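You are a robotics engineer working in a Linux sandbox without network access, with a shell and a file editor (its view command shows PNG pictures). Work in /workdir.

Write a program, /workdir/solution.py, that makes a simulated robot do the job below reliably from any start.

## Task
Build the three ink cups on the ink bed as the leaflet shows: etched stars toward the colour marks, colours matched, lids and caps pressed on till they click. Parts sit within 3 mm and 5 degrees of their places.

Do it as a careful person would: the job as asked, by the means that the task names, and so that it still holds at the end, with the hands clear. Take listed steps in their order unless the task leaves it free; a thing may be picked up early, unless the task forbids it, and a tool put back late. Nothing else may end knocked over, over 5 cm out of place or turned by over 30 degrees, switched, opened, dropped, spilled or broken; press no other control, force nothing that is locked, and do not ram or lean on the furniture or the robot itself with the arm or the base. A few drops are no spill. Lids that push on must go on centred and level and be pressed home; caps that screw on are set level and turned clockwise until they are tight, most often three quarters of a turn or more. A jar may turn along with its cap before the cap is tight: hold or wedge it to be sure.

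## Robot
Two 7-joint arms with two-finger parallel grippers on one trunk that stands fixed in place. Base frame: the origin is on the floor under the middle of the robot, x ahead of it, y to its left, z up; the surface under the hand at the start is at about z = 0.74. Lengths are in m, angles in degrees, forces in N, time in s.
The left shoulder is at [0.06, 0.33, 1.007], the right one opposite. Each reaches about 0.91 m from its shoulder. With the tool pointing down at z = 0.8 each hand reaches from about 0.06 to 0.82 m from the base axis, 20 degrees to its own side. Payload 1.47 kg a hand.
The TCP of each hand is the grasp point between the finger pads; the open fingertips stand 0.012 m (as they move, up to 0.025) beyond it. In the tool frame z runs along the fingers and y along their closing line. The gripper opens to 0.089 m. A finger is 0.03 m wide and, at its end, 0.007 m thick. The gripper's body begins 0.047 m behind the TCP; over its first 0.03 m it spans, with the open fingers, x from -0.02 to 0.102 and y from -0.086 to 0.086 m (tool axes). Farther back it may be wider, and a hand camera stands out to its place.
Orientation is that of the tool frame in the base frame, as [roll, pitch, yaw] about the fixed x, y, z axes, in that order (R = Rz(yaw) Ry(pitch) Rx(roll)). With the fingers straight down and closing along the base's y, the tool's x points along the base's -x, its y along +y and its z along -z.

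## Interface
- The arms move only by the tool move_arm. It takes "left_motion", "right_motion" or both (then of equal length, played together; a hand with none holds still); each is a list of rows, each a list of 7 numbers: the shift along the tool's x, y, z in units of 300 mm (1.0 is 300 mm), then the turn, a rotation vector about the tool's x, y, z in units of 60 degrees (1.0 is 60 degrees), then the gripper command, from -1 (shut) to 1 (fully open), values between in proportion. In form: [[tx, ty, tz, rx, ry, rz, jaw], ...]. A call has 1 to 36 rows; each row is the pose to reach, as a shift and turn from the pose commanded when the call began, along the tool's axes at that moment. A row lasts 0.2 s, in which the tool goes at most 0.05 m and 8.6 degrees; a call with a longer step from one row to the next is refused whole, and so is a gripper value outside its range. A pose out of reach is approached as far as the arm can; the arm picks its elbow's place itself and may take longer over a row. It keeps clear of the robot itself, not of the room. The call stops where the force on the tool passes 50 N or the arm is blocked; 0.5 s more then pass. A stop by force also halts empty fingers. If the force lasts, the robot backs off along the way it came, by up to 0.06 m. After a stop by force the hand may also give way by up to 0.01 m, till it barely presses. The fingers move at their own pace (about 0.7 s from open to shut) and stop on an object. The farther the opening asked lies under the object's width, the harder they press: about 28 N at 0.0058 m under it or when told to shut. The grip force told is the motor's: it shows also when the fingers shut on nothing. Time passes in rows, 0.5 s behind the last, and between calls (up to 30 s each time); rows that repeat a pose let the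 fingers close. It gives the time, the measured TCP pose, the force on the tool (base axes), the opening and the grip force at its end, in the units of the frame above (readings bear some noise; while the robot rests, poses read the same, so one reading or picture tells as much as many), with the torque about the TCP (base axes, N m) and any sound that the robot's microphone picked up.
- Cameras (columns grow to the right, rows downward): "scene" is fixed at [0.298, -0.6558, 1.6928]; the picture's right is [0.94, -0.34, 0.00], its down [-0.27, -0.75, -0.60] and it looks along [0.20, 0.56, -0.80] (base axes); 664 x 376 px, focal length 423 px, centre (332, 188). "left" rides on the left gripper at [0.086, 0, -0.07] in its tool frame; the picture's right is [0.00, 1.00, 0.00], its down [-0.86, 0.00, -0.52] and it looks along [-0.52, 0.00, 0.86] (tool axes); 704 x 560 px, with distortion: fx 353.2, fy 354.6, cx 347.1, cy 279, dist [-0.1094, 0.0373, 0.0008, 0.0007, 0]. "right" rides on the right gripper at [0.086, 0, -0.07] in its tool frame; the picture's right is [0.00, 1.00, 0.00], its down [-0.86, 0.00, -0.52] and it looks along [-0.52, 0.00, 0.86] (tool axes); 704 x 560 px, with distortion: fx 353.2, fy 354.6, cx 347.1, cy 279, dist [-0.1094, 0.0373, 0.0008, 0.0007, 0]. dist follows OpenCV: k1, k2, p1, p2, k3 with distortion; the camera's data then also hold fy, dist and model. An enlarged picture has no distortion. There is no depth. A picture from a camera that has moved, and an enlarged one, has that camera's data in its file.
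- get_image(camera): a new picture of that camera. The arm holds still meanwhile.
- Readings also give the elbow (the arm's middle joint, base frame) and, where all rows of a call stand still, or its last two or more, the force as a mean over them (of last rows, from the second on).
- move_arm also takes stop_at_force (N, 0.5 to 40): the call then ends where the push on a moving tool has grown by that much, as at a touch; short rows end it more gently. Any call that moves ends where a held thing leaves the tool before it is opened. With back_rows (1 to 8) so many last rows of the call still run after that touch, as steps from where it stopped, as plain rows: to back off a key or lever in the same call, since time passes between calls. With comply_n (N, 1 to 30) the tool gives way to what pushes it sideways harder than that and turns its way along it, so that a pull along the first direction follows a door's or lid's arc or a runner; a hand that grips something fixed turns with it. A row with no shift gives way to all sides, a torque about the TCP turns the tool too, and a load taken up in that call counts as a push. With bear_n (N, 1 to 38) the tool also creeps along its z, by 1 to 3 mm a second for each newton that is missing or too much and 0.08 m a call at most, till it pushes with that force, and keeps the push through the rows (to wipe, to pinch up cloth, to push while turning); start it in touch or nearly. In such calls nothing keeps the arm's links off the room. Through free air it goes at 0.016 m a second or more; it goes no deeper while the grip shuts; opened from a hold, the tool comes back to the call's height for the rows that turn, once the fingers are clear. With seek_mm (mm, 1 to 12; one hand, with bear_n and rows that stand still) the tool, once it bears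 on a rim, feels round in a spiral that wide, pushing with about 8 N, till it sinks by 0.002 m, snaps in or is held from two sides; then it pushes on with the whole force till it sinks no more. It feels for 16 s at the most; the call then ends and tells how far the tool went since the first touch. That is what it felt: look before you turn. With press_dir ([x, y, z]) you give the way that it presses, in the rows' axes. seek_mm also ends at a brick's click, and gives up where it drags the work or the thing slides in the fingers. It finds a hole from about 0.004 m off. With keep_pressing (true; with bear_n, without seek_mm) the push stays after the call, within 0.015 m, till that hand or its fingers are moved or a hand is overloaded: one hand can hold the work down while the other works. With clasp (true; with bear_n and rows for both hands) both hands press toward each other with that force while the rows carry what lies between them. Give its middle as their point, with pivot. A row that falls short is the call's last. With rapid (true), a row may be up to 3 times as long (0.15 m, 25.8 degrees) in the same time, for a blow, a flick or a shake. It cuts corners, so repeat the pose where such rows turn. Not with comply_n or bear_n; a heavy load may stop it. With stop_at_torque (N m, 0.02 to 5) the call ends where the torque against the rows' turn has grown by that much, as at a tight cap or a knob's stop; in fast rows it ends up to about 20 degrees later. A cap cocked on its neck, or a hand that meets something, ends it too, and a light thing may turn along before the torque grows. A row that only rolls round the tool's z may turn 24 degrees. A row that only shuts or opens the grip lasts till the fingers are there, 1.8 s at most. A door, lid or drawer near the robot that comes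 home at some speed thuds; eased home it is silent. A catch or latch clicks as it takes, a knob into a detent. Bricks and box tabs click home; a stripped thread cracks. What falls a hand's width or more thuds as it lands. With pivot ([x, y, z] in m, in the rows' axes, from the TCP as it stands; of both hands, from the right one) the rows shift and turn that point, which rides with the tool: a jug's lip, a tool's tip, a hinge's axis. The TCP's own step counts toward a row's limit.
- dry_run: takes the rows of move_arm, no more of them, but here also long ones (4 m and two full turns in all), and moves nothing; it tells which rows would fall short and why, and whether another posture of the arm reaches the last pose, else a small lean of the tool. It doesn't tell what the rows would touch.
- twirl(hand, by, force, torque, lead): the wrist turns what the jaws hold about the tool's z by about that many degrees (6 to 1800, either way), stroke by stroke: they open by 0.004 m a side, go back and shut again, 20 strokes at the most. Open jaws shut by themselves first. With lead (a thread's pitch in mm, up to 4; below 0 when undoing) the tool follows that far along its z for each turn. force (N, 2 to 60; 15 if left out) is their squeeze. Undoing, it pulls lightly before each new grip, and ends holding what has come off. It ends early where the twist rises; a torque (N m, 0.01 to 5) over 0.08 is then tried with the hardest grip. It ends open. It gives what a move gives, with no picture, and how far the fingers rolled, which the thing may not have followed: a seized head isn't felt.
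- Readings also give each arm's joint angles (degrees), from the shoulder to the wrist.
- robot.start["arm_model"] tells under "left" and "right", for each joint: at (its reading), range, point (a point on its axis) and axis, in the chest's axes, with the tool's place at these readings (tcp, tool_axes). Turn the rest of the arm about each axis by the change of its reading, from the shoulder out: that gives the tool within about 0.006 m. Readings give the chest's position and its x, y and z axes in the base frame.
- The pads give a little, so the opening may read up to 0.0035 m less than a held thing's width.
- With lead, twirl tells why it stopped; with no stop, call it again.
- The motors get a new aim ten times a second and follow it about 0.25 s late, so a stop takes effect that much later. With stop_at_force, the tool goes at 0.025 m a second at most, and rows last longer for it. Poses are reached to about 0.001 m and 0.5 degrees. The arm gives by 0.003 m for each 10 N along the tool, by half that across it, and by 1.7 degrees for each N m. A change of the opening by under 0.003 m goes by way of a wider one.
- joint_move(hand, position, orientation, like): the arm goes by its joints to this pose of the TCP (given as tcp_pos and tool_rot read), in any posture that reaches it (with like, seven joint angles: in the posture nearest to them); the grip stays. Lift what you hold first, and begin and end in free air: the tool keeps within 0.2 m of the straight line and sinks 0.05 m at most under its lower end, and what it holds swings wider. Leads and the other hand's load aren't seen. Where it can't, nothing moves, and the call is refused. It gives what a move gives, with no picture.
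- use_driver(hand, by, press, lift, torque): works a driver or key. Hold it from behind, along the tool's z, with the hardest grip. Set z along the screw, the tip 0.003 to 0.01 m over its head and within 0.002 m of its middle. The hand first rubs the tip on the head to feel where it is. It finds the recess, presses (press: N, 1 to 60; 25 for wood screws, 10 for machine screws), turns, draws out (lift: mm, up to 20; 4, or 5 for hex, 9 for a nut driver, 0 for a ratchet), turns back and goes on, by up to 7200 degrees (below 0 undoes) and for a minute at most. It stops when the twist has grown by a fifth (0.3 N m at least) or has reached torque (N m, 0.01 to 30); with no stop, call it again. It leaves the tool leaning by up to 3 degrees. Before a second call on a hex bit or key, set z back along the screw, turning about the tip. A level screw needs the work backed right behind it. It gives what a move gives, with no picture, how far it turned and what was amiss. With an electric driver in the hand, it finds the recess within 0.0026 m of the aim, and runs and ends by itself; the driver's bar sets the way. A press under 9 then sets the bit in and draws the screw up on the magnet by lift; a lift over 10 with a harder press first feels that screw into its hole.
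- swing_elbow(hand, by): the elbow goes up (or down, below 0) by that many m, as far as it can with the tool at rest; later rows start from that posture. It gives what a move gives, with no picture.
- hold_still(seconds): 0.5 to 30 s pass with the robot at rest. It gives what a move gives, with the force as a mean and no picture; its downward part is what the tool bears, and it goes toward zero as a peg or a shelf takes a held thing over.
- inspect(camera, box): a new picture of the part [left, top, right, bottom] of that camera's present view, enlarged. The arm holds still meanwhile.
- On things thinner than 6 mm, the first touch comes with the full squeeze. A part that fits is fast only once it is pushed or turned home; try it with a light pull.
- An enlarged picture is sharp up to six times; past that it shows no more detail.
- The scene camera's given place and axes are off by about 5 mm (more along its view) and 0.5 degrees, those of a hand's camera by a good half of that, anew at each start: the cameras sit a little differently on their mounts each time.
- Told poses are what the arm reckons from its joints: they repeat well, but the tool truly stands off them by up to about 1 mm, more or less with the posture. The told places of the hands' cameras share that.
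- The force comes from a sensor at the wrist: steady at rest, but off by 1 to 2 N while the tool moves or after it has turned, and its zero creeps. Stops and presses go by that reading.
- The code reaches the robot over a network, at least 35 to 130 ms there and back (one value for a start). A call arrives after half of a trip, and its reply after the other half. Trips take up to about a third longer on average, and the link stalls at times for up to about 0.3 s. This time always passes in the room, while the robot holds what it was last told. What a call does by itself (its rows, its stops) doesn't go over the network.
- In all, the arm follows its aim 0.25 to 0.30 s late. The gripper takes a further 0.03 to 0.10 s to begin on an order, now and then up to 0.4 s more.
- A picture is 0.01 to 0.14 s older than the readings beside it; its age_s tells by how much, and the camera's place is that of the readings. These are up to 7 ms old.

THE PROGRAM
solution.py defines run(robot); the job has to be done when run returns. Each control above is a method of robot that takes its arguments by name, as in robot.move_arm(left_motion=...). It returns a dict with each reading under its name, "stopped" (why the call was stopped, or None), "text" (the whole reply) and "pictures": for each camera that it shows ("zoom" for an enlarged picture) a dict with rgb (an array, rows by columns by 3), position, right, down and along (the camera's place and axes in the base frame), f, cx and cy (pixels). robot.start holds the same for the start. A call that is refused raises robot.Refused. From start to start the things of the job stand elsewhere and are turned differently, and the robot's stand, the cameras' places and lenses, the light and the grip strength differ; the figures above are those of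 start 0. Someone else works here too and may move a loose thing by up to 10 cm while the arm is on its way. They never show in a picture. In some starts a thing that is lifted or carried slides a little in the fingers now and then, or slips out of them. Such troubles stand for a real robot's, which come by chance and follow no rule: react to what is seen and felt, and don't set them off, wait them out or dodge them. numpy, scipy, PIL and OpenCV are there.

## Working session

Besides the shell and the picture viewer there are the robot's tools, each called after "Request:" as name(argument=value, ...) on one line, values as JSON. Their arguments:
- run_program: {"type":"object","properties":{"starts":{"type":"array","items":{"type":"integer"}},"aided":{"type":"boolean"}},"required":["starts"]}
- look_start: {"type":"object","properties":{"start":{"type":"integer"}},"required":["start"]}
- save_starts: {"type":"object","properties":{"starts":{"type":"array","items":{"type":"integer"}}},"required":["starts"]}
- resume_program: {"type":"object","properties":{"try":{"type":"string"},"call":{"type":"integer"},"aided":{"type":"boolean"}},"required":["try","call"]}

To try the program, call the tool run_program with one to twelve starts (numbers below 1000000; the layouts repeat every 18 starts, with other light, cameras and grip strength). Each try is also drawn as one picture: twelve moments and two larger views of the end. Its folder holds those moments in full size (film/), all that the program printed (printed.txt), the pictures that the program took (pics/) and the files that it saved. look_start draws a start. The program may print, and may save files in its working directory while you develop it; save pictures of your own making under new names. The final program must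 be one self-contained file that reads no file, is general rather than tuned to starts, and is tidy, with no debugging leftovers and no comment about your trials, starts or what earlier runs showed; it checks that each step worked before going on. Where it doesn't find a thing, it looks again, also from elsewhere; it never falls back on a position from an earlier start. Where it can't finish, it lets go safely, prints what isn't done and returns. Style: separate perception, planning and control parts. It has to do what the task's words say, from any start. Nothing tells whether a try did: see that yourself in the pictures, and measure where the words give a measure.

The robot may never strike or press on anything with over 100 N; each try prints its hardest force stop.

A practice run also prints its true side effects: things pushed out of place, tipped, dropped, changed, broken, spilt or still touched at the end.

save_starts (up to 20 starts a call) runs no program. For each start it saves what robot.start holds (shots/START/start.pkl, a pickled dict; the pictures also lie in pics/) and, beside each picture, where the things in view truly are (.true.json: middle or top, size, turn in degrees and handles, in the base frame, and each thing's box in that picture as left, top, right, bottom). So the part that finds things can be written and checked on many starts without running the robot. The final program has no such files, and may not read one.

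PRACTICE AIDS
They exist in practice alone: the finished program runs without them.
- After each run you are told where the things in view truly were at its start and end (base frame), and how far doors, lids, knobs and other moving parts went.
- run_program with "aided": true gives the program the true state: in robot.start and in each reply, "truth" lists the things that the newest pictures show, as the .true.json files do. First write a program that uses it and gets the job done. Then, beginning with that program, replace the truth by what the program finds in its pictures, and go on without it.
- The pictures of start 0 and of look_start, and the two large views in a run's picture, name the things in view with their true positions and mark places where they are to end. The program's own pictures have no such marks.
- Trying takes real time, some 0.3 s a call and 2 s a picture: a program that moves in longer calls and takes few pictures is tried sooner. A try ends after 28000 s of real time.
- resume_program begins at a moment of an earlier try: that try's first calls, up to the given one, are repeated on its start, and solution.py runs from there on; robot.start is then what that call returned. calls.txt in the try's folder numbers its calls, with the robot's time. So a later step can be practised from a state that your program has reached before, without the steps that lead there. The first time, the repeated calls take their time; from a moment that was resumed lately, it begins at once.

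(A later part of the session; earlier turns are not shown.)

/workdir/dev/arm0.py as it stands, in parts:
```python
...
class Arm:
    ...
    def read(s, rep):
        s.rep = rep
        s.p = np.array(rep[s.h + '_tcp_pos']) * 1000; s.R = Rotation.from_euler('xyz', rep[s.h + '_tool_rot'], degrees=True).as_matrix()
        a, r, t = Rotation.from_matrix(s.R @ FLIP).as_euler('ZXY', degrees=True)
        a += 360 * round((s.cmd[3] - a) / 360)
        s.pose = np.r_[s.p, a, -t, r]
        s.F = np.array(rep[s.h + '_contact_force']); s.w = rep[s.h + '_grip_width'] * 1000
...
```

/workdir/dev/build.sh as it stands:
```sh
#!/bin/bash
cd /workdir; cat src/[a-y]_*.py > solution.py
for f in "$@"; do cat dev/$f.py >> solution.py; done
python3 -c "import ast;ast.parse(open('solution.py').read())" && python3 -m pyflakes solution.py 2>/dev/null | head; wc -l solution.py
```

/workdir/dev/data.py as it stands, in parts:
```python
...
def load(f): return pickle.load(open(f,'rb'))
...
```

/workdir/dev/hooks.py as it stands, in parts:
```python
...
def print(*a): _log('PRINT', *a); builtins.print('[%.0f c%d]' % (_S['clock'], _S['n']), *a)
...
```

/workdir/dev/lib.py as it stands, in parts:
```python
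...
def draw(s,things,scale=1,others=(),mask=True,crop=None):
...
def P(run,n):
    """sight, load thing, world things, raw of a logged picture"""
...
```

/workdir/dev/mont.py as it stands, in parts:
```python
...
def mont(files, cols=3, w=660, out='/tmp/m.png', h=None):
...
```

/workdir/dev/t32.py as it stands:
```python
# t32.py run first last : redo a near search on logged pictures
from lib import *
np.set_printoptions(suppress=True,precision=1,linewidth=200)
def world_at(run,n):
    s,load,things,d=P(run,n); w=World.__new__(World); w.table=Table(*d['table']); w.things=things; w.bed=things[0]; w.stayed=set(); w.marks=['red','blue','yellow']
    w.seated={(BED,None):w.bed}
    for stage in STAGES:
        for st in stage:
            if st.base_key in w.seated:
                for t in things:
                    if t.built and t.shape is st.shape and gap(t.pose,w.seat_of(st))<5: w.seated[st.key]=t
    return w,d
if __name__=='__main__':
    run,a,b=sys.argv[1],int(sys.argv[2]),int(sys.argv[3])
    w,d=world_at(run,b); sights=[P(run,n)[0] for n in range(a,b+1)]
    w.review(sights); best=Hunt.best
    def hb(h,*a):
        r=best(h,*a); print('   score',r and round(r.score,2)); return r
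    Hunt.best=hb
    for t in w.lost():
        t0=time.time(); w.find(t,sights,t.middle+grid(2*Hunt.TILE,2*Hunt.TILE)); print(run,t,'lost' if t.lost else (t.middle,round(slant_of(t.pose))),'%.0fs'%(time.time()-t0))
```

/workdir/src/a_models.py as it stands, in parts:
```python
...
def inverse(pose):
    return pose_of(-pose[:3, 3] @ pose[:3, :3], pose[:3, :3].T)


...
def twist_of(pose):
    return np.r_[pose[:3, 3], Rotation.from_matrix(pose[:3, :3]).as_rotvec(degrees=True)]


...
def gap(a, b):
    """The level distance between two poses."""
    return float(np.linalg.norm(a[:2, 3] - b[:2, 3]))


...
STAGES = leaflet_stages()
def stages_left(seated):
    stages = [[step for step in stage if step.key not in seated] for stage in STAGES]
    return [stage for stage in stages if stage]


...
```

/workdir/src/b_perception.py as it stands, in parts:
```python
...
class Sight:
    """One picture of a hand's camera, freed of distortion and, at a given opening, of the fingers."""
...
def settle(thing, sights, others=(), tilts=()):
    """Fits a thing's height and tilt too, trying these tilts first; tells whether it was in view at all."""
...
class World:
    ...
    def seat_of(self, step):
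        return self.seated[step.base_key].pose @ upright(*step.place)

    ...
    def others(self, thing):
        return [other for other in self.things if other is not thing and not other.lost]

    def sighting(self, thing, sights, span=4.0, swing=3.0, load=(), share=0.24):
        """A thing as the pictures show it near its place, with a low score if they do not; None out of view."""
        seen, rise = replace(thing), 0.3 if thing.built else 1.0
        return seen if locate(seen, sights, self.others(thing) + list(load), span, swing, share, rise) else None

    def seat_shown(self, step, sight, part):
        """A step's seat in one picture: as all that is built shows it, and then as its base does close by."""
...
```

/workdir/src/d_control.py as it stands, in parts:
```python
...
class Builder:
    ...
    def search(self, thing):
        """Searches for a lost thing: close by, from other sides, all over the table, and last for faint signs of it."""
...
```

Request:
run_program(starts=[100,101,102,103,104,105,106,107,108,109])

```text
start 100: the program ran to its end; ended at 805 s after 369 calls; force stops 0; side effects: none; picture: runs/032_start100/film.png
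truly, at the start (base frame, m): etched plate middle [0.598, 0.485, 0.745], turned -120.0 degrees; etched plate middle [0.485, 0.36, 0.745], turned -143.0 degrees; etched plate middle [0.514, -0.053, 0.745], turned 63.0 degrees; cup frame middle [0.829, -0.033, 0.75], turned -83.0 degrees; doctor ring middle [0.461, 0.045, 0.746], turned 71.0 degrees; doctor ring middle [0.544, 0.146, 0.746], turned 120.0 degrees; doctor ring middle [0.641, 0.307, 0.746], turned -149.0 degrees; cup barrel middle [0.715, 0.209, 0.761], turned 48.0 degrees; cup barrel middle [0.715, 0.469, 0.761], turned 78.0 degrees; cup barrel middle [0.793, 0.296, 0.761], turned -96.0 degrees; magnet core middle [0.675, -0.246, 0.767], turned 176.0 degrees; magnet core middle [0.565, -0.26, 0.767], turned -110.0 degrees; magnet core middle [0.722, -0.508, 0.767], turned 21.0 degrees; cup lid middle [0.642, -0.427, 0.755], turned 89.0 degrees; cup lid middle [0.919, -0.271, 0.755], turned 18.0 degrees; cup lid middle [0.805, -0.247, 0.755], turned 19.0 degrees
truly, at the end (base frame, m): etched plate middle [0.65, 0.089, 0.761], turned -90.0 degrees; etched plate middle [0.65, 0.001, 0.761], turned -90.0 degrees; etched plate middle [0.65, -0.088, 0.761], turned -90.0 degrees; cup frame middle [0.673, 0.0, 0.777], turned -90.0 degrees; doctor ring middle [0.669, -0.088, 0.772], turned 48.0 degrees; doctor ring middle [0.67, -0.001, 0.772], turned 150.0 degrees; doctor ring middle [0.67, 0.089, 0.772], turned -152.0 degrees; cup barrel middle [0.67, 0.089, 0.793], turned 34.0 degrees; cup barrel middle [0.67, 0.0, 0.793], turned 49.0 degrees; cup barrel middle [0.669, -0.087, 0.793], turned -119.0 degrees; cup lid middle [0.67, 0.089, 0.824], turned 135.0 degrees; cup lid middle [0.67, 0.0, 0.824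], turned 33.0 degrees; cup lid middle [0.669, -0.087, 0.824], turned 38.0 degrees
All three ink cups are built.

start 101: the program ran to its end; ended at 221 s after 98 calls; force stops 0; side effects: none; picture: runs/032_start101/film.png
truly, at the start (base frame, m): etched plate middle [0.767, 0.485, 0.745], turned 49.0 degrees; etched plate middle [0.889, 0.271, 0.745], turned -81.0 degrees; etched plate middle [0.464, 0.163, 0.745], turned 65.0 degrees; cup frame middle [0.787, -0.078, 0.75], turned -80.0 degrees; doctor ring middle [0.754, 0.17, 0.746], turned 2.0 degrees; doctor ring middle [0.434, 0.33, 0.746], turned -43.0 degrees; doctor ring middle [0.625, 0.451, 0.746], turned 50.0 degrees; cup barrel middle [0.572, 0.284, 0.761], turned -44.0 degrees; cup barrel middle [0.664, 0.307, 0.761], turned 159.0 degrees; cup barrel middle [0.456, 0.497, 0.761], turned -92.0 degrees; magnet core middle [0.751, -0.498, 0.767], turned 112.0 degrees; magnet core middle [0.752, -0.286, 0.767], turned 172.0 degrees; magnet core middle [0.582, -0.471, 0.767], turned 134.0 degrees; cup lid middle [0.423, -0.208, 0.755], turned 70.0 degrees; cup lid middle [0.561, -0.188, 0.755], turned 99.0 degrees; cup lid middle [0.798, -0.36, 0.755], turned -82.0 degrees
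truly, at the end (base frame, m): etched plate middle [0.65, 0.0, 0.761], turned -90.0 degrees; etched plate middle [0.956, 0.252, 0.745], turned -82.0 degrees; etched plate middle [0.65, -0.088, 0.761], turned -91.0 degrees; cup frame middle [0.787, -0.078, 0.75], turned -80.0 degrees; doctor ring middle [0.754, 0.17, 0.746], turned 2.0 degrees; doctor ring middle [0.434, 0.33, 0.746], turned -43.0 degrees; doctor ring middle [0.625, 0.451, 0.746], turned 50.0 degrees; cup barrel middle [0.572, 0.284, 0.761], turned -44.0 degrees; cup barrel middle [0.664, 0.307, 0.761], turned 159.0 degrees; cup barrel middle [0.456, 0.497, 0.761], turned -92.0 degrees; magnet core middle [0.751, -0.498, 0.767], turned 112.0 degrees; magnet core middle [0.752, -0.286, 0.767], turned 172.0 degrees; magnet core middle [0.582, -0.471, 0.767], turned 134.0 degrees; cup lid middle [0.423, -0.208, 0.755], turned 70.0 degrees; cup lid middle [0.561, -0.188, 0.755], turned 99.0 degrees; cup lid middle [0.798, -0.36, 0.755], turned -82.0 degrees
Trying again: the fingers did not shut on the plate.
Stopped: no hand can bring the plate of the left cup.
Not done: the plate of the left cup, the frame, the ring of the left cup, the ring of the middle cup, the ring of the right cup, the barrel of the left cup, the barrel of the middle cup, the barrel of the right cup, the core of the left cup, the core of the middle cup, the core of the right cup, the lid of the left cup, the lid of the middle cup, the lid of the right cup, the cap of the left cup, the cap of the middle cup, the cap of the right cup.

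start 102: the program ran to its end; ended at 710 s after 347 calls; force stops 0; side effects: none; picture: runs/032_start102/film.png
truly, at the start (base frame, m): etched plate middle [0.542, 0.345, 0.745], turned -117.0 degrees; etched plate middle [0.48, 0.071, 0.745], turned 56.0 degrees; etched plate middle [0.44, 0.245, 0.745], turned -90.0 degrees; cup frame middle [0.816, -0.024, 0.75], turned -93.0 degrees; doctor ring middle [0.528, -0.109, 0.746], turned -1.0 degrees; doctor ring middle [0.476, 0.513, 0.746], turned 19.0 degrees; doctor ring middle [0.715, 0.289, 0.746], turned 34.0 degrees; cup barrel middle [0.764, 0.366, 0.761], turned 4.0 degrees; cup barrel middle [0.702, 0.47, 0.761], turned -47.0 degrees; cup barrel middle [0.609, 0.199, 0.761], turned -31.0 degrees; magnet core middle [0.499, -0.27, 0.767], turned 84.0 degrees; magnet core middle [0.439, -0.098, 0.767], turned -29.0 degrees; magnet core middle [0.657, -0.311, 0.767], turned 2.0 degrees; cup lid middle [0.61, -0.441, 0.755], turned -148.0 degrees; cup lid middle [0.703, -0.227, 0.755], turned 79.0 degrees; cup lid middle [0.786, -0.465, 0.755], turned -178.0 degrees
truly, at the end (base frame, m): etched plate middle [0.65, 0.088, 0.761], turned -90.0 degrees; etched plate middle [0.645, -0.088, 0.763], turned -91.0 degrees; etched plate middle [0.65, 0.0, 0.761], turned -90.0 degrees; cup frame middle [0.673, 0.0, 0.778], turned -90.0 degrees; doctor ring middle [0.67, -0.089, 0.774], turned -6.0 degrees; doctor ring middle [0.671, 0.088, 0.772], turned -9.0 degrees; doctor ring middle [0.67, 0.0, 0.772], turned 34.0 degrees; cup barrel middle [0.671, 0.087, 0.793], turned -19.0 degrees; cup barrel middle [0.671, 0.0, 0.793], turned -81.0 degrees; cup barrel middle [0.67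, -0.089, 0.795], turned -48.0 degrees; magnet core middle [0.671, 0.001, 0.801], turned 30.0 degrees; cup lid middle [0.671, 0.087, 0.824], turned -103.0 degrees; cup lid middle [0.671, 0.0, 0.824], turned 92.0 degrees; cup lid middle [0.671, -0.089, 0.825], turned -141.0 degrees; filler cap middle [0.671, 0.087, 0.841], turned 65.0 degrees
All three ink cups are built.

start 103: the program ran to its end; ended at 737 s after 355 calls; force stops 0; side effects: none; picture: runs/032_start103/film.png
truly, at the start (base frame, m): etched plate middle [0.451, 0.376, 0.745], turned 164.0 degrees; etched plate middle [0.63, 0.328, 0.745], turned 109.0 degrees; etched plate middle [0.501, 0.142, 0.745], turned -86.0 degrees; cup frame middle [0.78, 0.017, 0.75], turned -97.0 degrees; doctor ring middle [0.653, 0.221, 0.746], turned 9.0 degrees; doctor ring middle [0.511, -0.038, 0.746], turned 177.0 degrees; doctor ring middle [0.566, 0.498, 0.746], turned -176.0 degrees; cup barrel middle [0.755, 0.225, 0.761], turned 166.0 degrees; cup barrel middle [0.774, 0.306, 0.761], turned 76.0 degrees; cup barrel middle [0.758, 0.445, 0.761], turned 35.0 degrees; magnet core middle [0.642, -0.284, 0.767], turned 82.0 degrees; magnet core middle [0.793, -0.3, 0.767], turned -68.0 degrees; magnet core middle [0.669, -0.378, 0.767], turned 173.0 degrees; cup lid middle [0.783, -0.408, 0.755], turned 68.0 degrees; cup lid middle [0.429, -0.043, 0.755], turned 42.0 degrees; cup lid middle [0.818, -0.213, 0.755], turned 98.0 degrees
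truly, at the end (base frame, m): etched plate middle [0.65, 0.0, 0.761], turned -89.0 degrees; etched plate middle [0.65, 0.088, 0.761], turned -90.0 degrees; etched plate middle [0.65, -0.088, 0.761], turned -90.0 degrees; cup frame middle [0.673, 0.0, 0.777], turned -90.0 degrees; doctor ring middle [0.669, 0.0, 0.772], turned 76.0 degrees; doctor ring middle [0.67, -0.088, 0.772], turned 152.0 degrees; doctor ring middle [0.669, 0.088, 0.772], turned 146.0 degrees; cup barrel middle [0.669, 0.088, 0.793], turned 161.0 degrees; cup barrel middle [0.669, 0.0, 0.793], turned 46.0 degrees; cup barrel middle [0.67, -0.088, 0.793], turned -9.0 degrees; magnet core middle [0.669, 0.0, 0.801], turned -32.0 degrees; magnet core middle [0.67, -0.087, 0.801], turned -161.0 degrees; cup lid middle [0.669, 0.088, 0.824], turned 106.0 degrees; cup lid middle [0.669, 0.0, 0.824], turned 56.0 degrees; cup lid middle [0.67, -0.088, 0.824], turned 118.0 degrees; filler cap middle [0.669, 0.0, 0.841], turned -122.0 degrees
Trying again: the fingers met something over the frame.
All three ink cups are built.

start 104: the program ran to its end; ended at 658 s after 341 calls; force stops 0; side effects: none; picture: runs/032_start104/film.png
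truly, at the start (base frame, m): etched plate middle [0.461, 0.446, 0.745], turned -109.0 degrees; etched plate middle [0.555, 0.269, 0.745], turned 4.0 degrees; etched plate middle [0.504, -0.015, 0.745], turned 157.0 degrees; cup frame middle [0.773, 0.004, 0.75], turned -96.0 degrees; doctor ring middle [0.455, 0.119, 0.746], turned -36.0 degrees; doctor ring middle [0.677, 0.339, 0.746], turned 77.0 degrees; doctor ring middle [0.747, 0.502, 0.746], turned 70.0 degrees; cup barrel middle [0.821, 0.377, 0.761], turned -73.0 degrees; cup barrel middle [0.772, 0.232, 0.761], turned 54.0 degrees; cup barrel middle [0.374, 0.289, 0.761], turned 15.0 degrees; magnet core middle [0.447, -0.428, 0.767], turned 133.0 degrees; magnet core middle [0.394, -0.207, 0.767], turned 38.0 degrees; magnet core middle [0.471, -0.13, 0.767], turned -142.0 degrees; cup lid middle [0.547, -0.287, 0.755], turned -38.0 degrees; cup lid middle [0.584, -0.433, 0.755], turned -116.0 degrees; cup lid middle [0.659, -0.257, 0.755], turned -32.0 degrees
truly, at the end (base frame, m): etched plate middle [0.649, 0.089, 0.761], turned -90.0 degrees; etched plate middle [0.65, 0.001, 0.761], turned -90.0 degrees; etched plate middle [0.65, -0.088, 0.761], turned -89.0 degrees; cup frame middle [0.673, 0.0, 0.777], turned -90.0 degrees; doctor ring middle [0.669, -0.088, 0.772], turned -65.0 degrees; doctor ring middle [0.669, -0.001, 0.772], turned 74.0 degrees; doctor ring middle [0.669, 0.088, 0.772], turned 46.0 degrees; cup barrel middle [0.669, 0.089, 0.793], turned -98.0 degrees; cup barrel middle [0.67, 0.0, 0.793], turned 39.0 degrees; cup barrel middle [0.67, -0.088, 0.793], turned -132.0 degrees; magnet core middle [0.669, 0.089, 0.801], turned -116.0 degrees; cup lid middle [0.669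, 0.089, 0.824], turned -10.0 degrees; cup lid middle [0.67, 0.0, 0.824], turned -79.0 degrees; cup lid middle [0.67, -0.088, 0.824], turned -13.0 degrees; filler cap middle [0.67, 0.0, 0.841], turned -110.0 degrees; filler cap middle [0.67, -0.088, 0.841], turned -8.0 degrees
All three ink cups are built.

start 105: the program ran to its end; ended at 815 s after 415 calls; force stops 0; side effects: none; picture: runs/032_start105/film.png
truly, at the start (base frame, m): etched plate middle [0.47, 0.139, 0.745], turned 170.0 degrees; etched plate middle [0.636, 0.085, 0.745], turned -26.0 degrees; etched plate middle [0.491, -0.053, 0.745], turned -9.0 degrees; cup frame middle [0.78, -0.106, 0.75], turned -99.0 degrees; doctor ring middle [0.535, -0.281, 0.746], turned -170.0 degrees; doctor ring middle [0.879, 0.188, 0.746], turned 167.0 degrees; doctor ring middle [0.771, 0.132, 0.746], turned -3.0 degrees; cup barrel middle [0.638, 0.304, 0.761], turned -90.0 degrees; cup barrel middle [0.736, 0.359, 0.761], turned -49.0 degrees; cup barrel middle [0.744, 0.221, 0.761], turned 24.0 degrees; magnet core middle [0.627, -0.542, 0.767], turned 40.0 degrees; magnet core middle [0.418, -0.317, 0.767], turned -57.0 degrees; magnet core middle [0.505, -0.387, 0.767], turned 1.0 degrees; cup lid middle [0.816, -0.42, 0.755], turned -50.0 degrees; cup lid middle [0.558, -0.727, 0.755], turned 117.0 degrees; cup lid middle [0.414, -0.443, 0.755], turned -168.0 degrees
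truly, at the end (base frame, m): etched plate middle [0.65, -0.112, 0.761], turned -90.0 degrees; etched plate middle [0.65, -0.199, 0.761], turned -90.0 degrees; etched plate middle [0.65, -0.288, 0.761], turned -90.0 degrees; cup frame middle [0.673, -0.2, 0.777], turned -90.0 degrees; doctor ring middle [0.669, -0.288, 0.772], turned -158.0 degrees; doctor ring middle [0.669, -0.113, 0.772], turned 171.0 degrees; doctor ring middle [0.669, -0.199, 0.772], turned -34.0 degrees; cup barrel middle [0.669, -0.112, 0.793], turned -122.0 degrees; cup barrel middle [0.669, -0.199, 0.793], turned -110.0 degrees; cup barrel middle [0.669, -0.288, 0.793], turned -29.0 degrees; magnet core middle [0.668, -0.199, 0.801], turned -42.0 degrees; cup lid middle [0.669, -0.112, 0.824], turned -21.0 degrees; cup lid middle [0.669, -0.199, 0.824], turned 171.0 degrees; cup lid middle [0.669, -0.288, 0.824], turned -147.0 degrees; filler cap middle [0.669, -0.112, 0.841], turned 93.0 degrees; filler cap middle [0.669, -0.199, 0.841], turned -93.0 degrees
Trying again: the ring does not look seated.
All three ink cups are built.

start 106: the program ran to its end; ended at 682 s after 346 calls; force stops 0; side effects: none; picture: runs/032_start106/film.png
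truly, at the start (base frame, m): etched plate middle [0.612, 0.277, 0.745], turned -88.0 degrees; etched plate middle [0.682, 0.158, 0.745], turned 92.0 degrees; etched plate middle [0.467, -0.092, 0.745], turned -19.0 degrees; cup frame middle [0.8, -0.115, 0.75], turned -93.0 degrees; doctor ring middle [0.753, 0.402, 0.746], turned 47.0 degrees; doctor ring middle [0.793, 0.232, 0.746], turned 90.0 degrees; doctor ring middle [0.585, 0.088, 0.746], turned 104.0 degrees; cup barrel middle [0.447, 0.078, 0.761], turned -18.0 degrees; cup barrel middle [0.606, 0.41, 0.761], turned 95.0 degrees; cup barrel middle [0.804, 0.116, 0.761], turned 68.0 degrees; magnet core middle [0.435, -0.551, 0.767], turned -159.0 degrees; magnet core middle [0.881, -0.407, 0.767], turned -60.0 degrees; magnet core middle [0.737, -0.378, 0.767], turned -165.0 degrees; cup lid middle [0.664, -0.572, 0.755], turned 138.0 degrees; cup lid middle [0.361, -0.228, 0.755], turned 9.0 degrees; cup lid middle [0.644, -0.345, 0.755], turned 130.0 degrees
truly, at the end (base frame, m): etched plate middle [0.65, -0.099, 0.761], turned -90.0 degrees; etched plate middle [0.65, -0.012, 0.761], turned -90.0 degrees; etched plate middle [0.65, -0.188, 0.761], turned -89.0 degrees; cup frame middle [0.673, -0.099, 0.777], turned -90.0 degrees; doctor ring middle [0.669, -0.012, 0.772], turned 33.0 degrees; doctor ring middle [0.669, -0.1, 0.772], turned 78.0 degrees; doctor ring middle [0.67, -0.187, 0.772], turned 11.0 degrees; cup barrel middle [0.668, -0.012, 0.793], turned -39.0 degrees; cup barrel middle [0.668, -0.1, 0.793], turned 54.0 degrees; cup barrel middle [0.67, -0.187, 0.793], turned 45.0 degrees; cup lid middle [0.668, -0.012, 0.824], turned -175.0 degrees; cup lid middle [0.668, -0.1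, 0.824], turned 10.0 degrees; cup lid middle [0.67, -0.187, 0.824], turned 143.0 degrees; filler cap middle [0.668, -0.1, 0.841], turned -41.0 degrees; filler cap middle [0.668, -0.012, 0.841], turned 16.0 degrees
Trying again: the core does not look seated.
All three ink cups are built.

start 107: the program ran to its end; ended at 749 s after 373 calls; force stops 0; side effects: none; picture: runs/032_start107/film.png
truly, at the start (base frame, m): etched plate middle [0.511, 0.368, 0.745], turned -4.0 degrees; etched plate middle [0.529, 0.55, 0.745], turned -75.0 degrees; etched plate middle [0.373, 0.074, 0.745], turned 1.0 degrees; cup frame middle [0.772, -0.019, 0.75], turned -83.0 degrees; doctor ring middle [0.713, 0.37, 0.746], turned 100.0 degrees; doctor ring middle [0.726, 0.181, 0.746], turned -90.0 degrees; doctor ring middle [0.727, 0.282, 0.746], turned -167.0 degrees; cup barrel middle [0.734, 0.476, 0.761], turned 25.0 degrees; cup barrel middle [0.874, 0.246, 0.761], turned -146.0 degrees; cup barrel middle [0.58, 0.206, 0.761], turned -80.0 degrees; magnet core middle [0.546, -0.228, 0.767], turned 36.0 degrees; magnet core middle [0.692, -0.379, 0.767], turned -167.0 degrees; magnet core middle [0.459, -0.109, 0.767], turned 30.0 degrees; cup lid middle [0.842, -0.441, 0.755], turned 50.0 degrees; cup lid middle [0.517, 0.018, 0.755], turned -126.0 degrees; cup lid middle [0.742, -0.292, 0.755], turned -37.0 degrees
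truly, at the end (base frame, m): etched plate middle [0.65, 0.0, 0.761], turned -90.0 degrees; etched plate middle [0.65, 0.088, 0.761], turned -90.0 degrees; etched plate middle [0.65, -0.088, 0.761], turned -90.0 degrees; cup frame middle [0.673, 0.001, 0.777], turned -90.0 degrees; doctor ring middle [0.671, 0.088, 0.772], turned 89.0 degrees; doctor ring middle [0.669, -0.088, 0.772], turned -136.0 degrees; doctor ring middle [0.671, 0.001, 0.772], turned -157.0 degrees; cup barrel middle [0.671, 0.088, 0.793], turned -15.0 degrees; cup barrel middle [0.67, 0.001, 0.793], turned -164.0 degrees; cup barrel middle [0.669, -0.088, 0.793], turned -107.0 degrees; magnet core middle [0.67, 0.001, 0.801], turned 59.0 degrees; cup lid middle [0.671, 0.088, 0.824], turned 90.0 degrees; cup lid middle [0.67, 0.001, 0.824], turned -116.0 degrees; cup lid middle [0.669, -0.088, 0.824], turned -10.0 degrees; filler cap middle [0.67, 0.001, 0.841], turned -130.0 degrees; filler cap middle [0.671, 0.088, 0.841], turned -55.0 degrees
Trying again: the fingers did not shut on the core.
Trying again: the core slipped out of the fingers.
All three ink cups are built.

start 108: the program ran to its end; ended at 787 s after 380 calls; force stops 0; side effects: none; picture: runs/032_start108/film.png
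truly, at the start (base frame, m): etched plate middle [0.513, 0.462, 0.745], turned 113.0 degrees; etched plate middle [0.483, 0.337, 0.745], turned 61.0 degrees; etched plate middle [0.438, 0.101, 0.745], turned -124.0 degrees; cup frame middle [0.797, -0.166, 0.75], turned 90.0 degrees; doctor ring middle [0.83, 0.184, 0.746], turned -160.0 degrees; doctor ring middle [0.918, 0.402, 0.746], turned 39.0 degrees; doctor ring middle [0.774, 0.279, 0.746], turned 115.0 degrees; cup barrel middle [0.766, 0.07, 0.761], turned -151.0 degrees; cup barrel middle [0.559, 0.205, 0.761], turned 109.0 degrees; cup barrel middle [0.629, 0.288, 0.761], turned 113.0 degrees; magnet core middle [0.429, -0.125, 0.767], turned 79.0 degrees; magnet core middle [0.554, 0.058, 0.767], turned -145.0 degrees; magnet core middle [0.368, -0.271, 0.767], turned -131.0 degrees; cup lid middle [0.491, -0.249, 0.755], turned -110.0 degrees; cup lid middle [0.703, -0.474, 0.755], turned -33.0 degrees; cup lid middle [0.595, -0.387, 0.755], turned 125.0 degrees
truly, at the end (base frame, m): etched plate middle [0.65, 0.088, 0.761], turned -90.0 degrees; etched plate middle [0.65, 0.0, 0.761], turned -90.0 degrees; etched plate middle [0.65, -0.088, 0.761], turned -90.0 degrees; cup frame middle [0.672, 0.0, 0.777], turned -90.0 degrees; doctor ring middle [0.669, -0.001, 0.772], turned -149.0 degrees; doctor ring middle [0.67, 0.087, 0.772], turned -2.0 degrees; doctor ring middle [0.669, -0.088, 0.772], turned 99.0 degrees; cup barrel middle [0.67, 0.087, 0.793], turned -154.0 degrees; cup barrel middle [0.67, 0.0, 0.793], turned 99.0 degrees; cup barrel middle [0.669, -0.088, 0.793], turned 82.0 degrees; magnet core middle [0.67, 0.0, 0.801], turned 76.0 degrees; cup lid middle [0.67, 0.087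, 0.824], turned -86.0 degrees; cup lid middle [0.67, 0.0, 0.824], turned 14.0 degrees; cup lid middle [0.669, -0.088, 0.824], turned 159.0 degrees; filler cap middle [0.67, 0.0, 0.841], turned -111.0 degrees; filler cap middle [0.67, 0.087, 0.841], turned 36.0 degrees
Trying again: the fingers did not shut on the plate.
Trying again: the cap slipped out of the fingers.
All three ink cups are built.

start 109: the program ran to its end; ended at 732 s after 366 calls; force stops 0; side effects: none; picture: runs/032_start109/film.png
truly, at the start (base frame, m): etched plate middle [0.417, 0.17, 0.745], turned -126.0 degrees; etched plate middle [0.832, 0.488, 0.745], turned -20.0 degrees; etched plate middle [0.553, 0.031, 0.745], turned -75.0 degrees; cup frame middle [0.833, -0.076, 0.75], turned 72.0 degrees; doctor ring middle [0.688, 0.488, 0.746], turned -35.0 degrees; doctor ring middle [0.741, 0.231, 0.746], turned -78.0 degrees; doctor ring middle [0.539, 0.429, 0.746], turned 174.0 degrees; cup barrel middle [0.833, 0.285, 0.761], turned -124.0 degrees; cup barrel middle [0.744, 0.308, 0.761], turned 20.0 degrees; cup barrel middle [0.853, 0.175, 0.761], turned 9.0 degrees; magnet core middle [0.688, -0.414, 0.767], turned 80.0 degrees; magnet core middle [0.561, -0.065, 0.767], turned -28.0 degrees; magnet core middle [0.471, -0.179, 0.767], turned -64.0 degrees; cup lid middle [0.525, -0.265, 0.755], turned -165.0 degrees; cup lid middle [0.677, -0.288, 0.755], turned 141.0 degrees; cup lid middle [0.689, -0.507, 0.755], turned -105.0 degrees
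truly, at the end (base frame, m): etched plate middle [0.7, 0.0, 0.761], turned -90.0 degrees; etched plate middle [0.7, 0.089, 0.761], turned -90.0 degrees; etched plate middle [0.7, -0.088, 0.761], turned -89.0 degrees; cup frame middle [0.722, 0.001, 0.777], turned -90.0 degrees; doctor ring middle [0.719, 0.088, 0.772], turned -50.0 degrees; doctor ring middle [0.72, -0.088, 0.772], turned -37.0 degrees; doctor ring middle [0.719, 0.001, 0.772], turned 137.0 degrees; cup barrel middle [0.719, 0.088, 0.793], turned -140.0 degrees; cup barrel middle [0.72, 0.001, 0.793], turned -13.0 degrees; cup barrel middle [0.72, -0.088, 0.793], turned -9.0 degrees; magnet core middle [0.72, 0.089, 0.801], turned -7.0 degrees; magnet core middle [0.719, 0.0, 0.801], turned -51.0 degrees; cup lid middle [0.719, 0.088, 0.824], turned -148.0 degrees; cup lid middle [0.72, 0.001, 0.824], turned 161.0 degrees; cup lid middle [0.72, -0.088, 0.824], turned -71.0 degrees; filler cap middle [0.719, 0.088, 0.841], turned -64.0 degrees
All three ink cups are built.
```

```bash
cd /workdir; dev/build.sh hooks; ls runs/032_start102 runs/032_start102/pics | head -20; sed -n 1,3p runs/032_start102/calls.txt
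```

```text
2361 solution.py
runs/032_start102:
calls.txt
film
film.png
pics
printed.txt
solution.py

runs/032_start102/pics:
000_left.json
000_left.png
000_right.json
000_right.png
000_scene.json
000_scene.png
006_left.json
006_left.png
008_left.json
008_left.png
011_left.json
1 5.5 s move_arm
2 10.9 s move_arm
3 12.4 s joint_move
```

Request:
run_program(starts=[101,102,105,106], aided=true)

```text
start 101: the program ran to its end; ended at 733 s after 360 calls; force stops 0; side effects: none; picture: runs/033_start101/film.png
truly, at the start (base frame, m): etched plate middle [0.767, 0.485, 0.745], turned 49.0 degrees; etched plate middle [0.889, 0.271, 0.745], turned -81.0 degrees; etched plate middle [0.464, 0.163, 0.745], turned 65.0 degrees; cup frame middle [0.787, -0.078, 0.75], turned -80.0 degrees; doctor ring middle [0.754, 0.17, 0.746], turned 2.0 degrees; doctor ring middle [0.434, 0.33, 0.746], turned -43.0 degrees; doctor ring middle [0.625, 0.451, 0.746], turned 50.0 degrees; cup barrel middle [0.572, 0.284, 0.761], turned -44.0 degrees; cup barrel middle [0.664, 0.307, 0.761], turned 159.0 degrees; cup barrel middle [0.456, 0.497, 0.761], turned -92.0 degrees; magnet core middle [0.751, -0.498, 0.767], turned 112.0 degrees; magnet core middle [0.752, -0.286, 0.767], turned 172.0 degrees; magnet core middle [0.582, -0.471, 0.767], turned 134.0 degrees; cup lid middle [0.423, -0.208, 0.755], turned 70.0 degrees; cup lid middle [0.561, -0.188, 0.755], turned 99.0 degrees; cup lid middle [0.798, -0.36, 0.755], turned -82.0 degrees
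truly, at the end (base frame, m): etched plate middle [0.65, 0.001, 0.761], turned -90.0 degrees; etched plate middle [0.65, 0.088, 0.761], turned -90.0 degrees; etched plate middle [0.65, -0.088, 0.761], turned -90.0 degrees; cup frame middle [0.673, 0.0, 0.777], turned -90.0 degrees; doctor ring middle [0.671, -0.088, 0.772], turned 4.0 degrees; doctor ring middle [0.671, -0.001, 0.772], turned -33.0 degrees; doctor ring middle [0.67, 0.089, 0.772], turned 13.0 degrees; cup barrel middle [0.67, 0.089, 0.793], turned -56.0 degrees; cup barrel middle [0.671, 0.0, 0.793], turned 140.0 degrees; cup barrel middle [0.672, -0.089, 0.793], turned -140.0 degrees; cup lid middle [0.67, 0.089, 0.824], turned 22.0 degrees; cup lid middle [0.671, 0.0, 0.824], turned 105.0 degrees; cup lid middle [0.672, -0.089, 0.824], turned -62.0 degrees; filler cap middle [0.672, -0.089, 0.841], turned 63.0 degrees; filler cap middle [0.67, 0.089, 0.841], turned 73.0 degrees; filler cap middle [0.671, 0.0, 0.841], turned -64.0 degrees
[733 c360] All three ink cups are built.

start 102: the program ran to its end; ended at 697 s after 353 calls; force stops 0; side effects: none; picture: runs/033_start102/film.png
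truly, at the start (base frame, m): etched plate middle [0.542, 0.345, 0.745], turned -117.0 degrees; etched plate middle [0.48, 0.071, 0.745], turned 56.0 degrees; etched plate middle [0.44, 0.245, 0.745], turned -90.0 degrees; cup frame middle [0.816, -0.024, 0.75], turned -93.0 degrees; doctor ring middle [0.528, -0.109, 0.746], turned -1.0 degrees; doctor ring middle [0.476, 0.513, 0.746], turned 19.0 degrees; doctor ring middle [0.715, 0.289, 0.746], turned 34.0 degrees; cup barrel middle [0.764, 0.366, 0.761], turned 4.0 degrees; cup barrel middle [0.702, 0.47, 0.761], turned -47.0 degrees; cup barrel middle [0.609, 0.199, 0.761], turned -31.0 degrees; magnet core middle [0.499, -0.27, 0.767], turned 84.0 degrees; magnet core middle [0.439, -0.098, 0.767], turned -29.0 degrees; magnet core middle [0.657, -0.311, 0.767], turned 2.0 degrees; cup lid middle [0.61, -0.441, 0.755], turned -148.0 degrees; cup lid middle [0.703, -0.227, 0.755], turned 79.0 degrees; cup lid middle [0.786, -0.465, 0.755], turned -178.0 degrees
truly, at the end (base frame, m): etched plate middle [0.65, 0.088, 0.761], turned -90.0 degrees; etched plate middle [0.65, -0.088, 0.761], turned -90.0 degrees; etched plate middle [0.65, 0.001, 0.761], turned -90.0 degrees; cup frame middle [0.672, 0.0, 0.777], turned -90.0 degrees; doctor ring middle [0.668, -0.088, 0.772], turned -12.0 degrees; doctor ring middle [0.669, 0.087, 0.772], turned -23.0 degrees; doctor ring middle [0.669, 0.0, 0.772], turned 38.0 degrees; cup barrel middle [0.669, 0.087, 0.793], turned -23.0 degrees; cup barrel middle [0.669, 0.0, 0.793], turned -85.0 degrees; cup barrel middle [0.669, -0.088, 0.793], turned -53.0 degrees; magnet core middle [0.669, 0.0, 0.801], turned 26.0 degrees; cup lid middle [0.669, 0.087, 0.824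], turned -106.0 degrees; cup lid middle [0.669, 0.0, 0.824], turned 96.0 degrees; cup lid middle [0.669, -0.088, 0.824], turned -141.0 degrees; filler cap middle [0.669, -0.088, 0.841], turned -33.0 degrees; filler cap middle [0.669, 0.0, 0.841], turned -56.0 degrees
[598 c297] Trying again: the fingers did not shut on the cap.
[697 c353] All three ink cups are built.

start 105: the program ran to its end; ended at 771 s after 383 calls; force stops 0; side effects: none; picture: runs/033_start105/film.png
truly, at the start (base frame, m): etched plate middle [0.47, 0.139, 0.745], turned 170.0 degrees; etched plate middle [0.636, 0.085, 0.745], turned -26.0 degrees; etched plate middle [0.491, -0.053, 0.745], turned -9.0 degrees; cup frame middle [0.78, -0.106, 0.75], turned -99.0 degrees; doctor ring middle [0.535, -0.281, 0.746], turned -170.0 degrees; doctor ring middle [0.879, 0.188, 0.746], turned 167.0 degrees; doctor ring middle [0.771, 0.132, 0.746], turned -3.0 degrees; cup barrel middle [0.638, 0.304, 0.761], turned -90.0 degrees; cup barrel middle [0.736, 0.359, 0.761], turned -49.0 degrees; cup barrel middle [0.744, 0.221, 0.761], turned 24.0 degrees; magnet core middle [0.627, -0.542, 0.767], turned 40.0 degrees; magnet core middle [0.418, -0.317, 0.767], turned -57.0 degrees; magnet core middle [0.505, -0.387, 0.767], turned 1.0 degrees; cup lid middle [0.816, -0.42, 0.755], turned -50.0 degrees; cup lid middle [0.558, -0.727, 0.755], turned 117.0 degrees; cup lid middle [0.414, -0.443, 0.755], turned -168.0 degrees
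truly, at the end (base frame, m): etched plate middle [0.65, -0.112, 0.761], turned -90.0 degrees; etched plate middle [0.65, -0.2, 0.761], turned -90.0 degrees; etched plate middle [0.65, -0.288, 0.761], turned -90.0 degrees; cup frame middle [0.673, -0.199, 0.777], turned -90.0 degrees; doctor ring middle [0.67, -0.288, 0.772], turned 169.0 degrees; doctor ring middle [0.669, -0.112, 0.772], turned 178.0 degrees; doctor ring middle [0.669, -0.2, 0.772], turned -55.0 degrees; cup barrel middle [0.668, -0.112, 0.793], turned -124.0 degrees; cup barrel middle [0.669, -0.2, 0.793], turned -112.0 degrees; cup barrel middle [0.67, -0.289, 0.793], turned -28.0 degrees; cup lid middle [0.668, -0.112, 0.824], turned -19.0 degrees; cup lid middle [0.669, -0.2, 0.824], turned 163.0 degrees; cup lid middle [0.67, -0.289, 0.824], turned -152.0 degrees; filler cap middle [0.668, -0.112, 0.841], turned 136.0 degrees; filler cap middle [0.669, -0.2, 0.841], turned -100.0 degrees; filler cap middle [0.67, -0.289, 0.841], turned -13.0 degrees
[771 c383] All three ink cups are built.

start 106: the program ran to its end; ended at 732 s after 347 calls; force stops 0; side effects: none; picture: runs/033_start106/film.png
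truly, at the start (base frame, m): etched plate middle [0.612, 0.277, 0.745], turned -88.0 degrees; etched plate middle [0.682, 0.158, 0.745], turned 92.0 degrees; etched plate middle [0.467, -0.092, 0.745], turned -19.0 degrees; cup frame middle [0.8, -0.115, 0.75], turned -93.0 degrees; doctor ring middle [0.753, 0.402, 0.746], turned 47.0 degrees; doctor ring middle [0.793, 0.232, 0.746], turned 90.0 degrees; doctor ring middle [0.585, 0.088, 0.746], turned 104.0 degrees; cup barrel middle [0.447, 0.078, 0.761], turned -18.0 degrees; cup barrel middle [0.606, 0.41, 0.761], turned 95.0 degrees; cup barrel middle [0.804, 0.116, 0.761], turned 68.0 degrees; magnet core middle [0.435, -0.551, 0.767], turned -159.0 degrees; magnet core middle [0.881, -0.407, 0.767], turned -60.0 degrees; magnet core middle [0.737, -0.378, 0.767], turned -165.0 degrees; cup lid middle [0.664, -0.572, 0.755], turned 138.0 degrees; cup lid middle [0.361, -0.228, 0.755], turned 9.0 degrees; cup lid middle [0.644, -0.345, 0.755], turned 130.0 degrees
truly, at the end (base frame, m): etched plate middle [0.65, -0.1, 0.761], turned -90.0 degrees; etched plate middle [0.65, -0.012, 0.761], turned -90.0 degrees; etched plate middle [0.65, -0.188, 0.761], turned -89.0 degrees; cup frame middle [0.673, -0.099, 0.777], turned -90.0 degrees; doctor ring middle [0.669, -0.012, 0.772], turned 22.0 degrees; doctor ring middle [0.669, -0.099, 0.772], turned 82.0 degrees; doctor ring middle [0.669, -0.188, 0.772], turned 5.0 degrees; cup barrel middle [0.669, -0.012, 0.793], turned -37.0 degrees; cup barrel middle [0.669, -0.099, 0.793], turned 54.0 degrees; cup barrel middle [0.668, -0.188, 0.793], turned 48.0 degrees; cup lid middle [0.669, -0.012, 0.824], turned -162.0 degrees; cup lid middle [0.669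, -0.099, 0.824], turned 12.0 degrees; cup lid middle [0.668, -0.188, 0.824], turned 149.0 degrees; filler cap middle [0.669, -0.099, 0.841], turned -39.0 degrees; filler cap middle [0.669, -0.012, 0.841], turned 14.0 degrees
[531 c250] Trying again: the core does not look seated.
[732 c347] All three ink cups are built.
```

```bash
cd /workdir/runs/032_start102; sed -n 50,125p calls.txt | tr '\n' ';' | sed 's/ s move_arm/m/g; s/ s get_image/PIC/g; s/ s joint_move/J/g'; echo; ls pics | grep png | sed -n 20,40p | tr '\n' ' '; cat pics/006_left.json | head -c 600; echo; grep -E "take|INSERTED|SITS|held|seat " ../033_start102/log.txt | sed -E 's/ +/ /g' | cut -c1-200 | head -16
```

```text
50 95.6m;51 97.9m;52 109.3m;53 113.6m;54 113.7PIC;55 115.3m;56 117.3m;57 119.0m;58 125.9m;59 126.0PIC;60 128.0m;61 129.2m;62 130.4m;63 132.7m;64 144.2m;65 161.4m;66 162.9m;67 164.4m;68 164.5PIC;69 168.7m;70 170.9J;71 174.0m;72 174.2PIC;73 175.7m;74 177.8m;75 179.4m;76 185.0m;77 185.1PIC;78 187.1m;79 188.4m;80 190.1m;81 191.2m;82 192.7m;83 192.8PIC;84 195.9m;85 196.1PIC;86 197.6m;87 199.7m;88 201.7m;89 207.7m;90 207.9PIC;91 209.8m;92 211.1m;93 212.3m;94 214.6m;95 221.6m;96 222.7m;97 224.2m;98 224.3PIC;99 227.1m;100 227.2PIC;101 228.8m;102 231.3m;103 232.3m;104 234.7m;105 234.8PIC;106 236.2m;107 238.3m;108 239.3m;109 244.3m;110 247.4J;111 250.3m;112 250.4PIC;113 252.6m;114 255.8m;115 256.9m;116 260.9m;117 261.0PIC;118 262.6m;119 264.1m;120 266.3m;121 267.4m;122 268.9m;123 269.0PIC;124 273.2m;125 273.3PIC;
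048_right.png 051_right.png 069_right.png 076_right.png 088_right.png 093_left.png 099_left.png 105_left.png 108_left.png 114_left.png 123_left.png 125_left.png 131_left.png 139_right.png 145_right.png 151_right.png 153_right.png 159_right.png 166_right.png 170_left.png 176_left.png {"position": [0.4213, 0.42, 1.0585], "right": [-0.0009, -1.0, 0.0009], "down": [-1.0, 0.0009, 0.0026], "along": [-0.0026, -0.0009, -1.0], "f": 353.2, "cx": 347.1, "cy": 279.0, "fy": 354.6, "dist": [-0.1094, 0.0373, 0.0008, 0.0007, 0], "model": "radial", "age_s": 0.027}
 101.2 136s c52 take plate [479. 71.5 739.2] right cost 1.3 pick [479. 71.5 763.3 146.4 -0. -0. ] put [649.5 -87.6 779.3 0. -0. 0. ] the plate of the right cup slant 0 -> 0 w56
 127.7 166s c60 held plate True 0.88 [-0.5 -0. 0.6 -0. -0.1 0.1]
 127.7 166s c60 seat [-0.3 -0.3 -0. -0. 0. 0.1]
 143.9 186s c65 r 3 {'bear_n': 7, 'seek_mm': 3} [649.8 -88. 778.8 0.5 1.2 -0.1] dev [-0.1 -0.1 -3.5] w56.2 F [0.6 0.4 0. ] q [26 44 -5 85 4 50 20] e1180 dt9.3 STOP ['the right tool went since the firs
 143.9 186s c65 INSERTED plate True off [ 0.6 -0.1 -0.7 0.4 1.1 -0.1] lean 0 (3.3, -0.7) dt 16.2
 146.5 190s c68 SITS plate True [-0.8 -0.2 -0.7 -0.7 0.3 0.6] score 0.85 2.0
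 146.5 190s c68 take plate [439.2 245.1 739.2] left cost 1.1 pick [439.2 245.1 763.3 0.5 -0. -0. ] put [649.5 0.4 779.3 0. -0. 0. ] the plate of the middle cup slant 0 -> 0 w56
 167.0 212s c77 held plate True 0.90 [ 0.5 -0. -0.1 0. -0.2 -0.1]
 167.0 212s c77 seat [ 0.1 0.2 -0. -0. -0. -0. ]
 182.9 236s c82 l 3 {'bear_n': 7, 'seek_mm': 3} [649.6 0.5 779.5 -0.1 2.2 -0.2] dev [ 0.8 0.2 -3.7] w56.2 F [ 0.2 -1.1 -1.1] q [27 52 4 72 -5 55 32] e1148 dt9.0 STOP ['the left tool went since the fir
 182.9 236s c82 INSERTED plate True off [ 0.2 -0.1 -0.5 -0. 2. -0.2] lean 0 (3.6, -0.5) dt 15.9
 186.1 240s c85 SITS plate True [ 0.3 0.5 -0.3 0.5 0.5 -0.1] score 0.86 2.0
 186.1 240s c85 take plate [541.2 345.1 739.2] left cost 1.0 pick [541.2 345.1 763.3 -26.9 -0. 0. ] put [649.5 88.4 779.3 0. -0. 0. ] the plate of the left cup slant 0 -> 0 w56
 200.7 258s c92 held plate True 0.88 [ 0.5 -0. 0.2 0. -0.1 0. ]
 200.7 258s c92 seat [ 0. -0. -0. -0. 0. -0.]
 205.7 264s c95 INSERTED plate True off [ 0.5 -0.2 -0. -0. 0.1 0. ] lean 0 (-0.0, -0.0) dt 5.0
```

```bash
cd /workdir/dev; cat > t39.py <<'E'
from t32 import *
import re
rows=[]
for run in sorted(sum((glob.glob('/workdir/runs/%s*'%p) for p in sys.argv[2:]),[])):
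    L=open(run+'/log.txt').read().split('\n')
    for i,l in enumerate(L):
        m=re.search(r' SITS (?:\w+ )?(\w+) (True|False) (\[.*\]) score ([\d.]+) 2.0',l)
        if not m: continue
        n=next(int(re.search(r'picture (\d+)',x)[1]) for x in L[i::-1] if 'picture' in x)
        w,d=world_at(run,n); s=P(run,n)[0]; t=w.things[-1]; assert t.shape.name==m[1]
        st=min((st for stage in stages_left(w.seated) for st in stage if st.shape is t.shape and st.base_key in w.seated),key=lambda st:gap(w.seat_of(st),t.pose))
        seat=w.seat_shown(st,s,t)
        seen=w.sighting(t,[s],3.0,1.0); flat=twist_of(inverse(seat)@seen.pose); sc0=seen.score; settle(seen,[s],w.others(t))
        rows.append((run[-14:],n,m[1],m[2],twist_of(inverse(seat)@seen.pose),seen.score,flat,sc0,twist_of(inverse(w.seat_of(st))@seen.pose)))
pickle.dump(rows,open(sys.argv[1],'wb'))
E
export OMP_NUM_THREADS=1; (python3 t39.py /tmp/s1.pkl 025 033 027 & python3 t39.py /tmp/s2.pkl 026 028 ; wait); cat > t40.py <<'E'
import pickle,numpy as np
np.set_printoptions(suppress=True,precision=1,linewidth=200)
R=pickle.load(open('/tmp/s1.pkl','rb'))+pickle.load(open('/tmp/s2.pkl','rb'))
for sh in 'plate frame ring barrel core lid cap'.split():
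    r=[x for x in R if x[2]==sh]; q=lambda v:np.percentile(v,[1,50,95,99,100])
    T=np.array([x[4] for x in r]); F=np.array([x[6] for x in r]); O=np.array([x[8] for x in r])
    print(sh,len(r),'gap',q(np.hypot(T[:,0],T[:,1])),'z',q(T[:,2]),'slant',q(np.hypot(T[:,3],T[:,4])),'flatgap',q(np.hypot(F[:,0],F[:,1])),'flatz',q(F[:,2]),'oldgap',q(np.hypot(O[:,0],O[:,1])))
    for x in r:
        if x[3]=='False': print('    ',x[0],x[1],x[4],x[6],round(x[5],2))
E
python3 t40.py
```

```text
plate 112 gap [0.1 0.5 1.1 1.2 1.3] z [-1.4 -0.8  0.1  0.5  0.5] slant [0.1 0.7 1.3 1.7 2.6] flatgap [0.  0.4 0.8 0.9 1.1] flatz [-0.8 -0.2  0.5  0.7  0.8] oldgap [0.1 0.6 1.2 1.4 1.5]
frame 34 gap [0.1 0.6 1.  1.1 1.2] z [-0.6  0.6  1.1  1.5  1.7] slant [0.2 0.5 1.1 1.1 1.1] flatgap [0.1 0.6 1.1 1.2 1.2] flatz [-0.5  0.1  0.7  0.7  0.7] oldgap [0.1 0.7 1.2 1.2 1.2]
ring 103 gap [0.2 1.1 2.2 3.  3.1] z [-2.2 -1.2  0.4  1.1  1.2] slant [0.2 1.  1.8 3.2 4.1] flatgap [0.2 1.  1.7 3.2 3.3] flatz [-0.9 -0.5 -0.   0.3  1. ] oldgap [0.2 1.1 2.4 2.8 2.9]
     uns/026_start8 38 [-1.8  0.   1.1  1.   4.   0.1] [-1.5 -0.   1.  -0.   0.   0.1] 0.8
barrel 98 gap [0.1 1.2 3.  3.6 4. ] z [-1.   0.   0.9  1.5  2.9] slant [0.  0.2 0.5 1.5 4.2] flatgap [0.2 1.1 3.  3.6 3.9] flatz [-0.5  0.   0.6  0.6  0.9] oldgap [0.2 1.4 2.3 2.4 2.7]
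     uns/025_start1 61 [-0.4  2.2  0.1 -0.   0.2 -0.1] [-0.3  2.2  0.1  0.   0.  -0.1] 0.78
     uns/025_start1 71 [-1.5  1.6 -0.3  0.1  0.2  0.1] [-1.3  1.6 -0.1  0.   0.   0.1] 0.77
     uns/025_start3 52 [ 0.1  2.3 -0.1 -0.1 -0.  -0. ] [ 0.2  2.3 -0.   0.  -0.  -0. ] 0.81
     ns/028_start28 59 [ 1.  -1.4  2.9 -3.5 -2.2  0. ] [-1.1  1.2  0.9  0.  -0.   0. ] 0.56
core 95 gap [0.1 0.3 1.2 1.7 1.9] z [0.5 1.3 2.5 4.3 4.7] slant [0.2 0.6 1.2 1.3 2.1] flatgap [0.1 0.6 1.  1.1 1.2] flatz [0.1 0.5 0.7 0.7 0.7] oldgap [0.3 1.7 2.5 2.6 2.8]
     uns/025_start1 83 [ 1.1 -0.3  3.4  0.2  0.1 -0.1] [-0.  -0.7  0.5 -0.  -0.  -0.1] 0.81
     uns/025_start4 67 [-0.3 -0.2  1.1 -0.6 -0.  -0. ] [-0.9  0.2  0.3  0.  -0.  -0. ] 0.89
     s/033_start106 59 [0.6 0.7 4.7 0.5 0.9 0. ] [0.8 0.2 0.4 0.  0.  0. ] 0.72
     ns/026_start16 59 [ 1.4 -1.1  3.7 -0.7 -1.   0.2] [-0.3 -0.4  0.2 -0.  -0.   0.2] 0.78
     ns/028_start28 85 [ 1.6  1.1  4.3  0.6 -1.   0.1] [ 0.4 -0.1  0.7 -0.  -0.   0.1] 0.73
lid 90 gap [0.1 1.2 2.2 2.4 2.7] z [-0.2  0.8  1.2  1.4  1.5] slant [0.  0.2 0.5 0.5 0.6] flatgap [0.1 1.3 2.1 2.3 2.6] flatz [-0.1  0.5  0.8  1.   1. ] oldgap [0.5 1.8 2.5 2.6 2.7]
cap 89 gap [0.1 0.2 0.6 0.9 0.9] z [-2.5 -1.6 -1.2 -0.5 -0.5] slant [1.2 4.6 5.1 5.1 5.2] flatgap [0.  0.1 0.2 0.2 0.3] flatz [-0.3 -0.1  0.   0.1  0.1] oldgap [0.4 1.7 2.6 2.9 3. ]
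```

```bash
cd /workdir/dev; cat > t41.py <<'E'
from t32 import *
import json
def raw(run,name,eye,width):
    d=json.load(open(f'/workdir/runs/{run}/pics/{name}.json')); d['rgb']=cv2.imread(f'/workdir/runs/{run}/pics/{name}.png')[...,::-1]
    return Sight(d,eye,width)
if __name__=='__main__':
    L=open('/workdir/runs/033_start102/log.txt').read().split('\n'); i=next(i for i,l in enumerate(L) if 'SITS plate' in l)
    n=int(next(x for x in L[i::-1] if 'picture' in x).split()[-1]); w,d=world_at('033_start102',n); s0=P('033_start102',n)[0]
    print(sorted(glob.glob('/workdir/runs/032_start102/pics/0[5-9]*png')))
    s=raw('032_start102',sys.argv[1],s0.eye,68); t=w.things[-1]; st=STAGES[0][2]
    seat=w.seat_shown(st,s,t); seen=w.sighting(t,[s],3.0,1.0); print(twist_of(inverse(t.pose)@seen.pose),seen.score); settle(seen,[s],w.others(t))
    print(twist_of(inverse(t.pose)@seen.pose),twist_of(inverse(seat)@seen.pose),seen.score)
    mont([draw(s,[seen,w.bed],2,w.things[:1]),draw(s0,[t],2,[])],2,900,'/tmp/m.png')
E
python3 t41.py 088_right
```

```text
['/workdir/runs/032_start102/pics/051_right.png', '/workdir/runs/032_start102/pics/069_right.png', '/workdir/runs/032_start102/pics/076_right.png', '/workdir/runs/032_start102/pics/088_right.png', '/workdir/runs/032_start102/pics/093_left.png', '/workdir/runs/032_start102/pics/099_left.png']
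[ 2.4  0.   0.3  0.  -0.  -0.5] 0.5343453495810152
[ 2.4  0.1  0.5  1.5  0.2 -0.6] [ 2.6  0.3  0.5  1.5  0.2 -0.5] 0.5494067820501077
```

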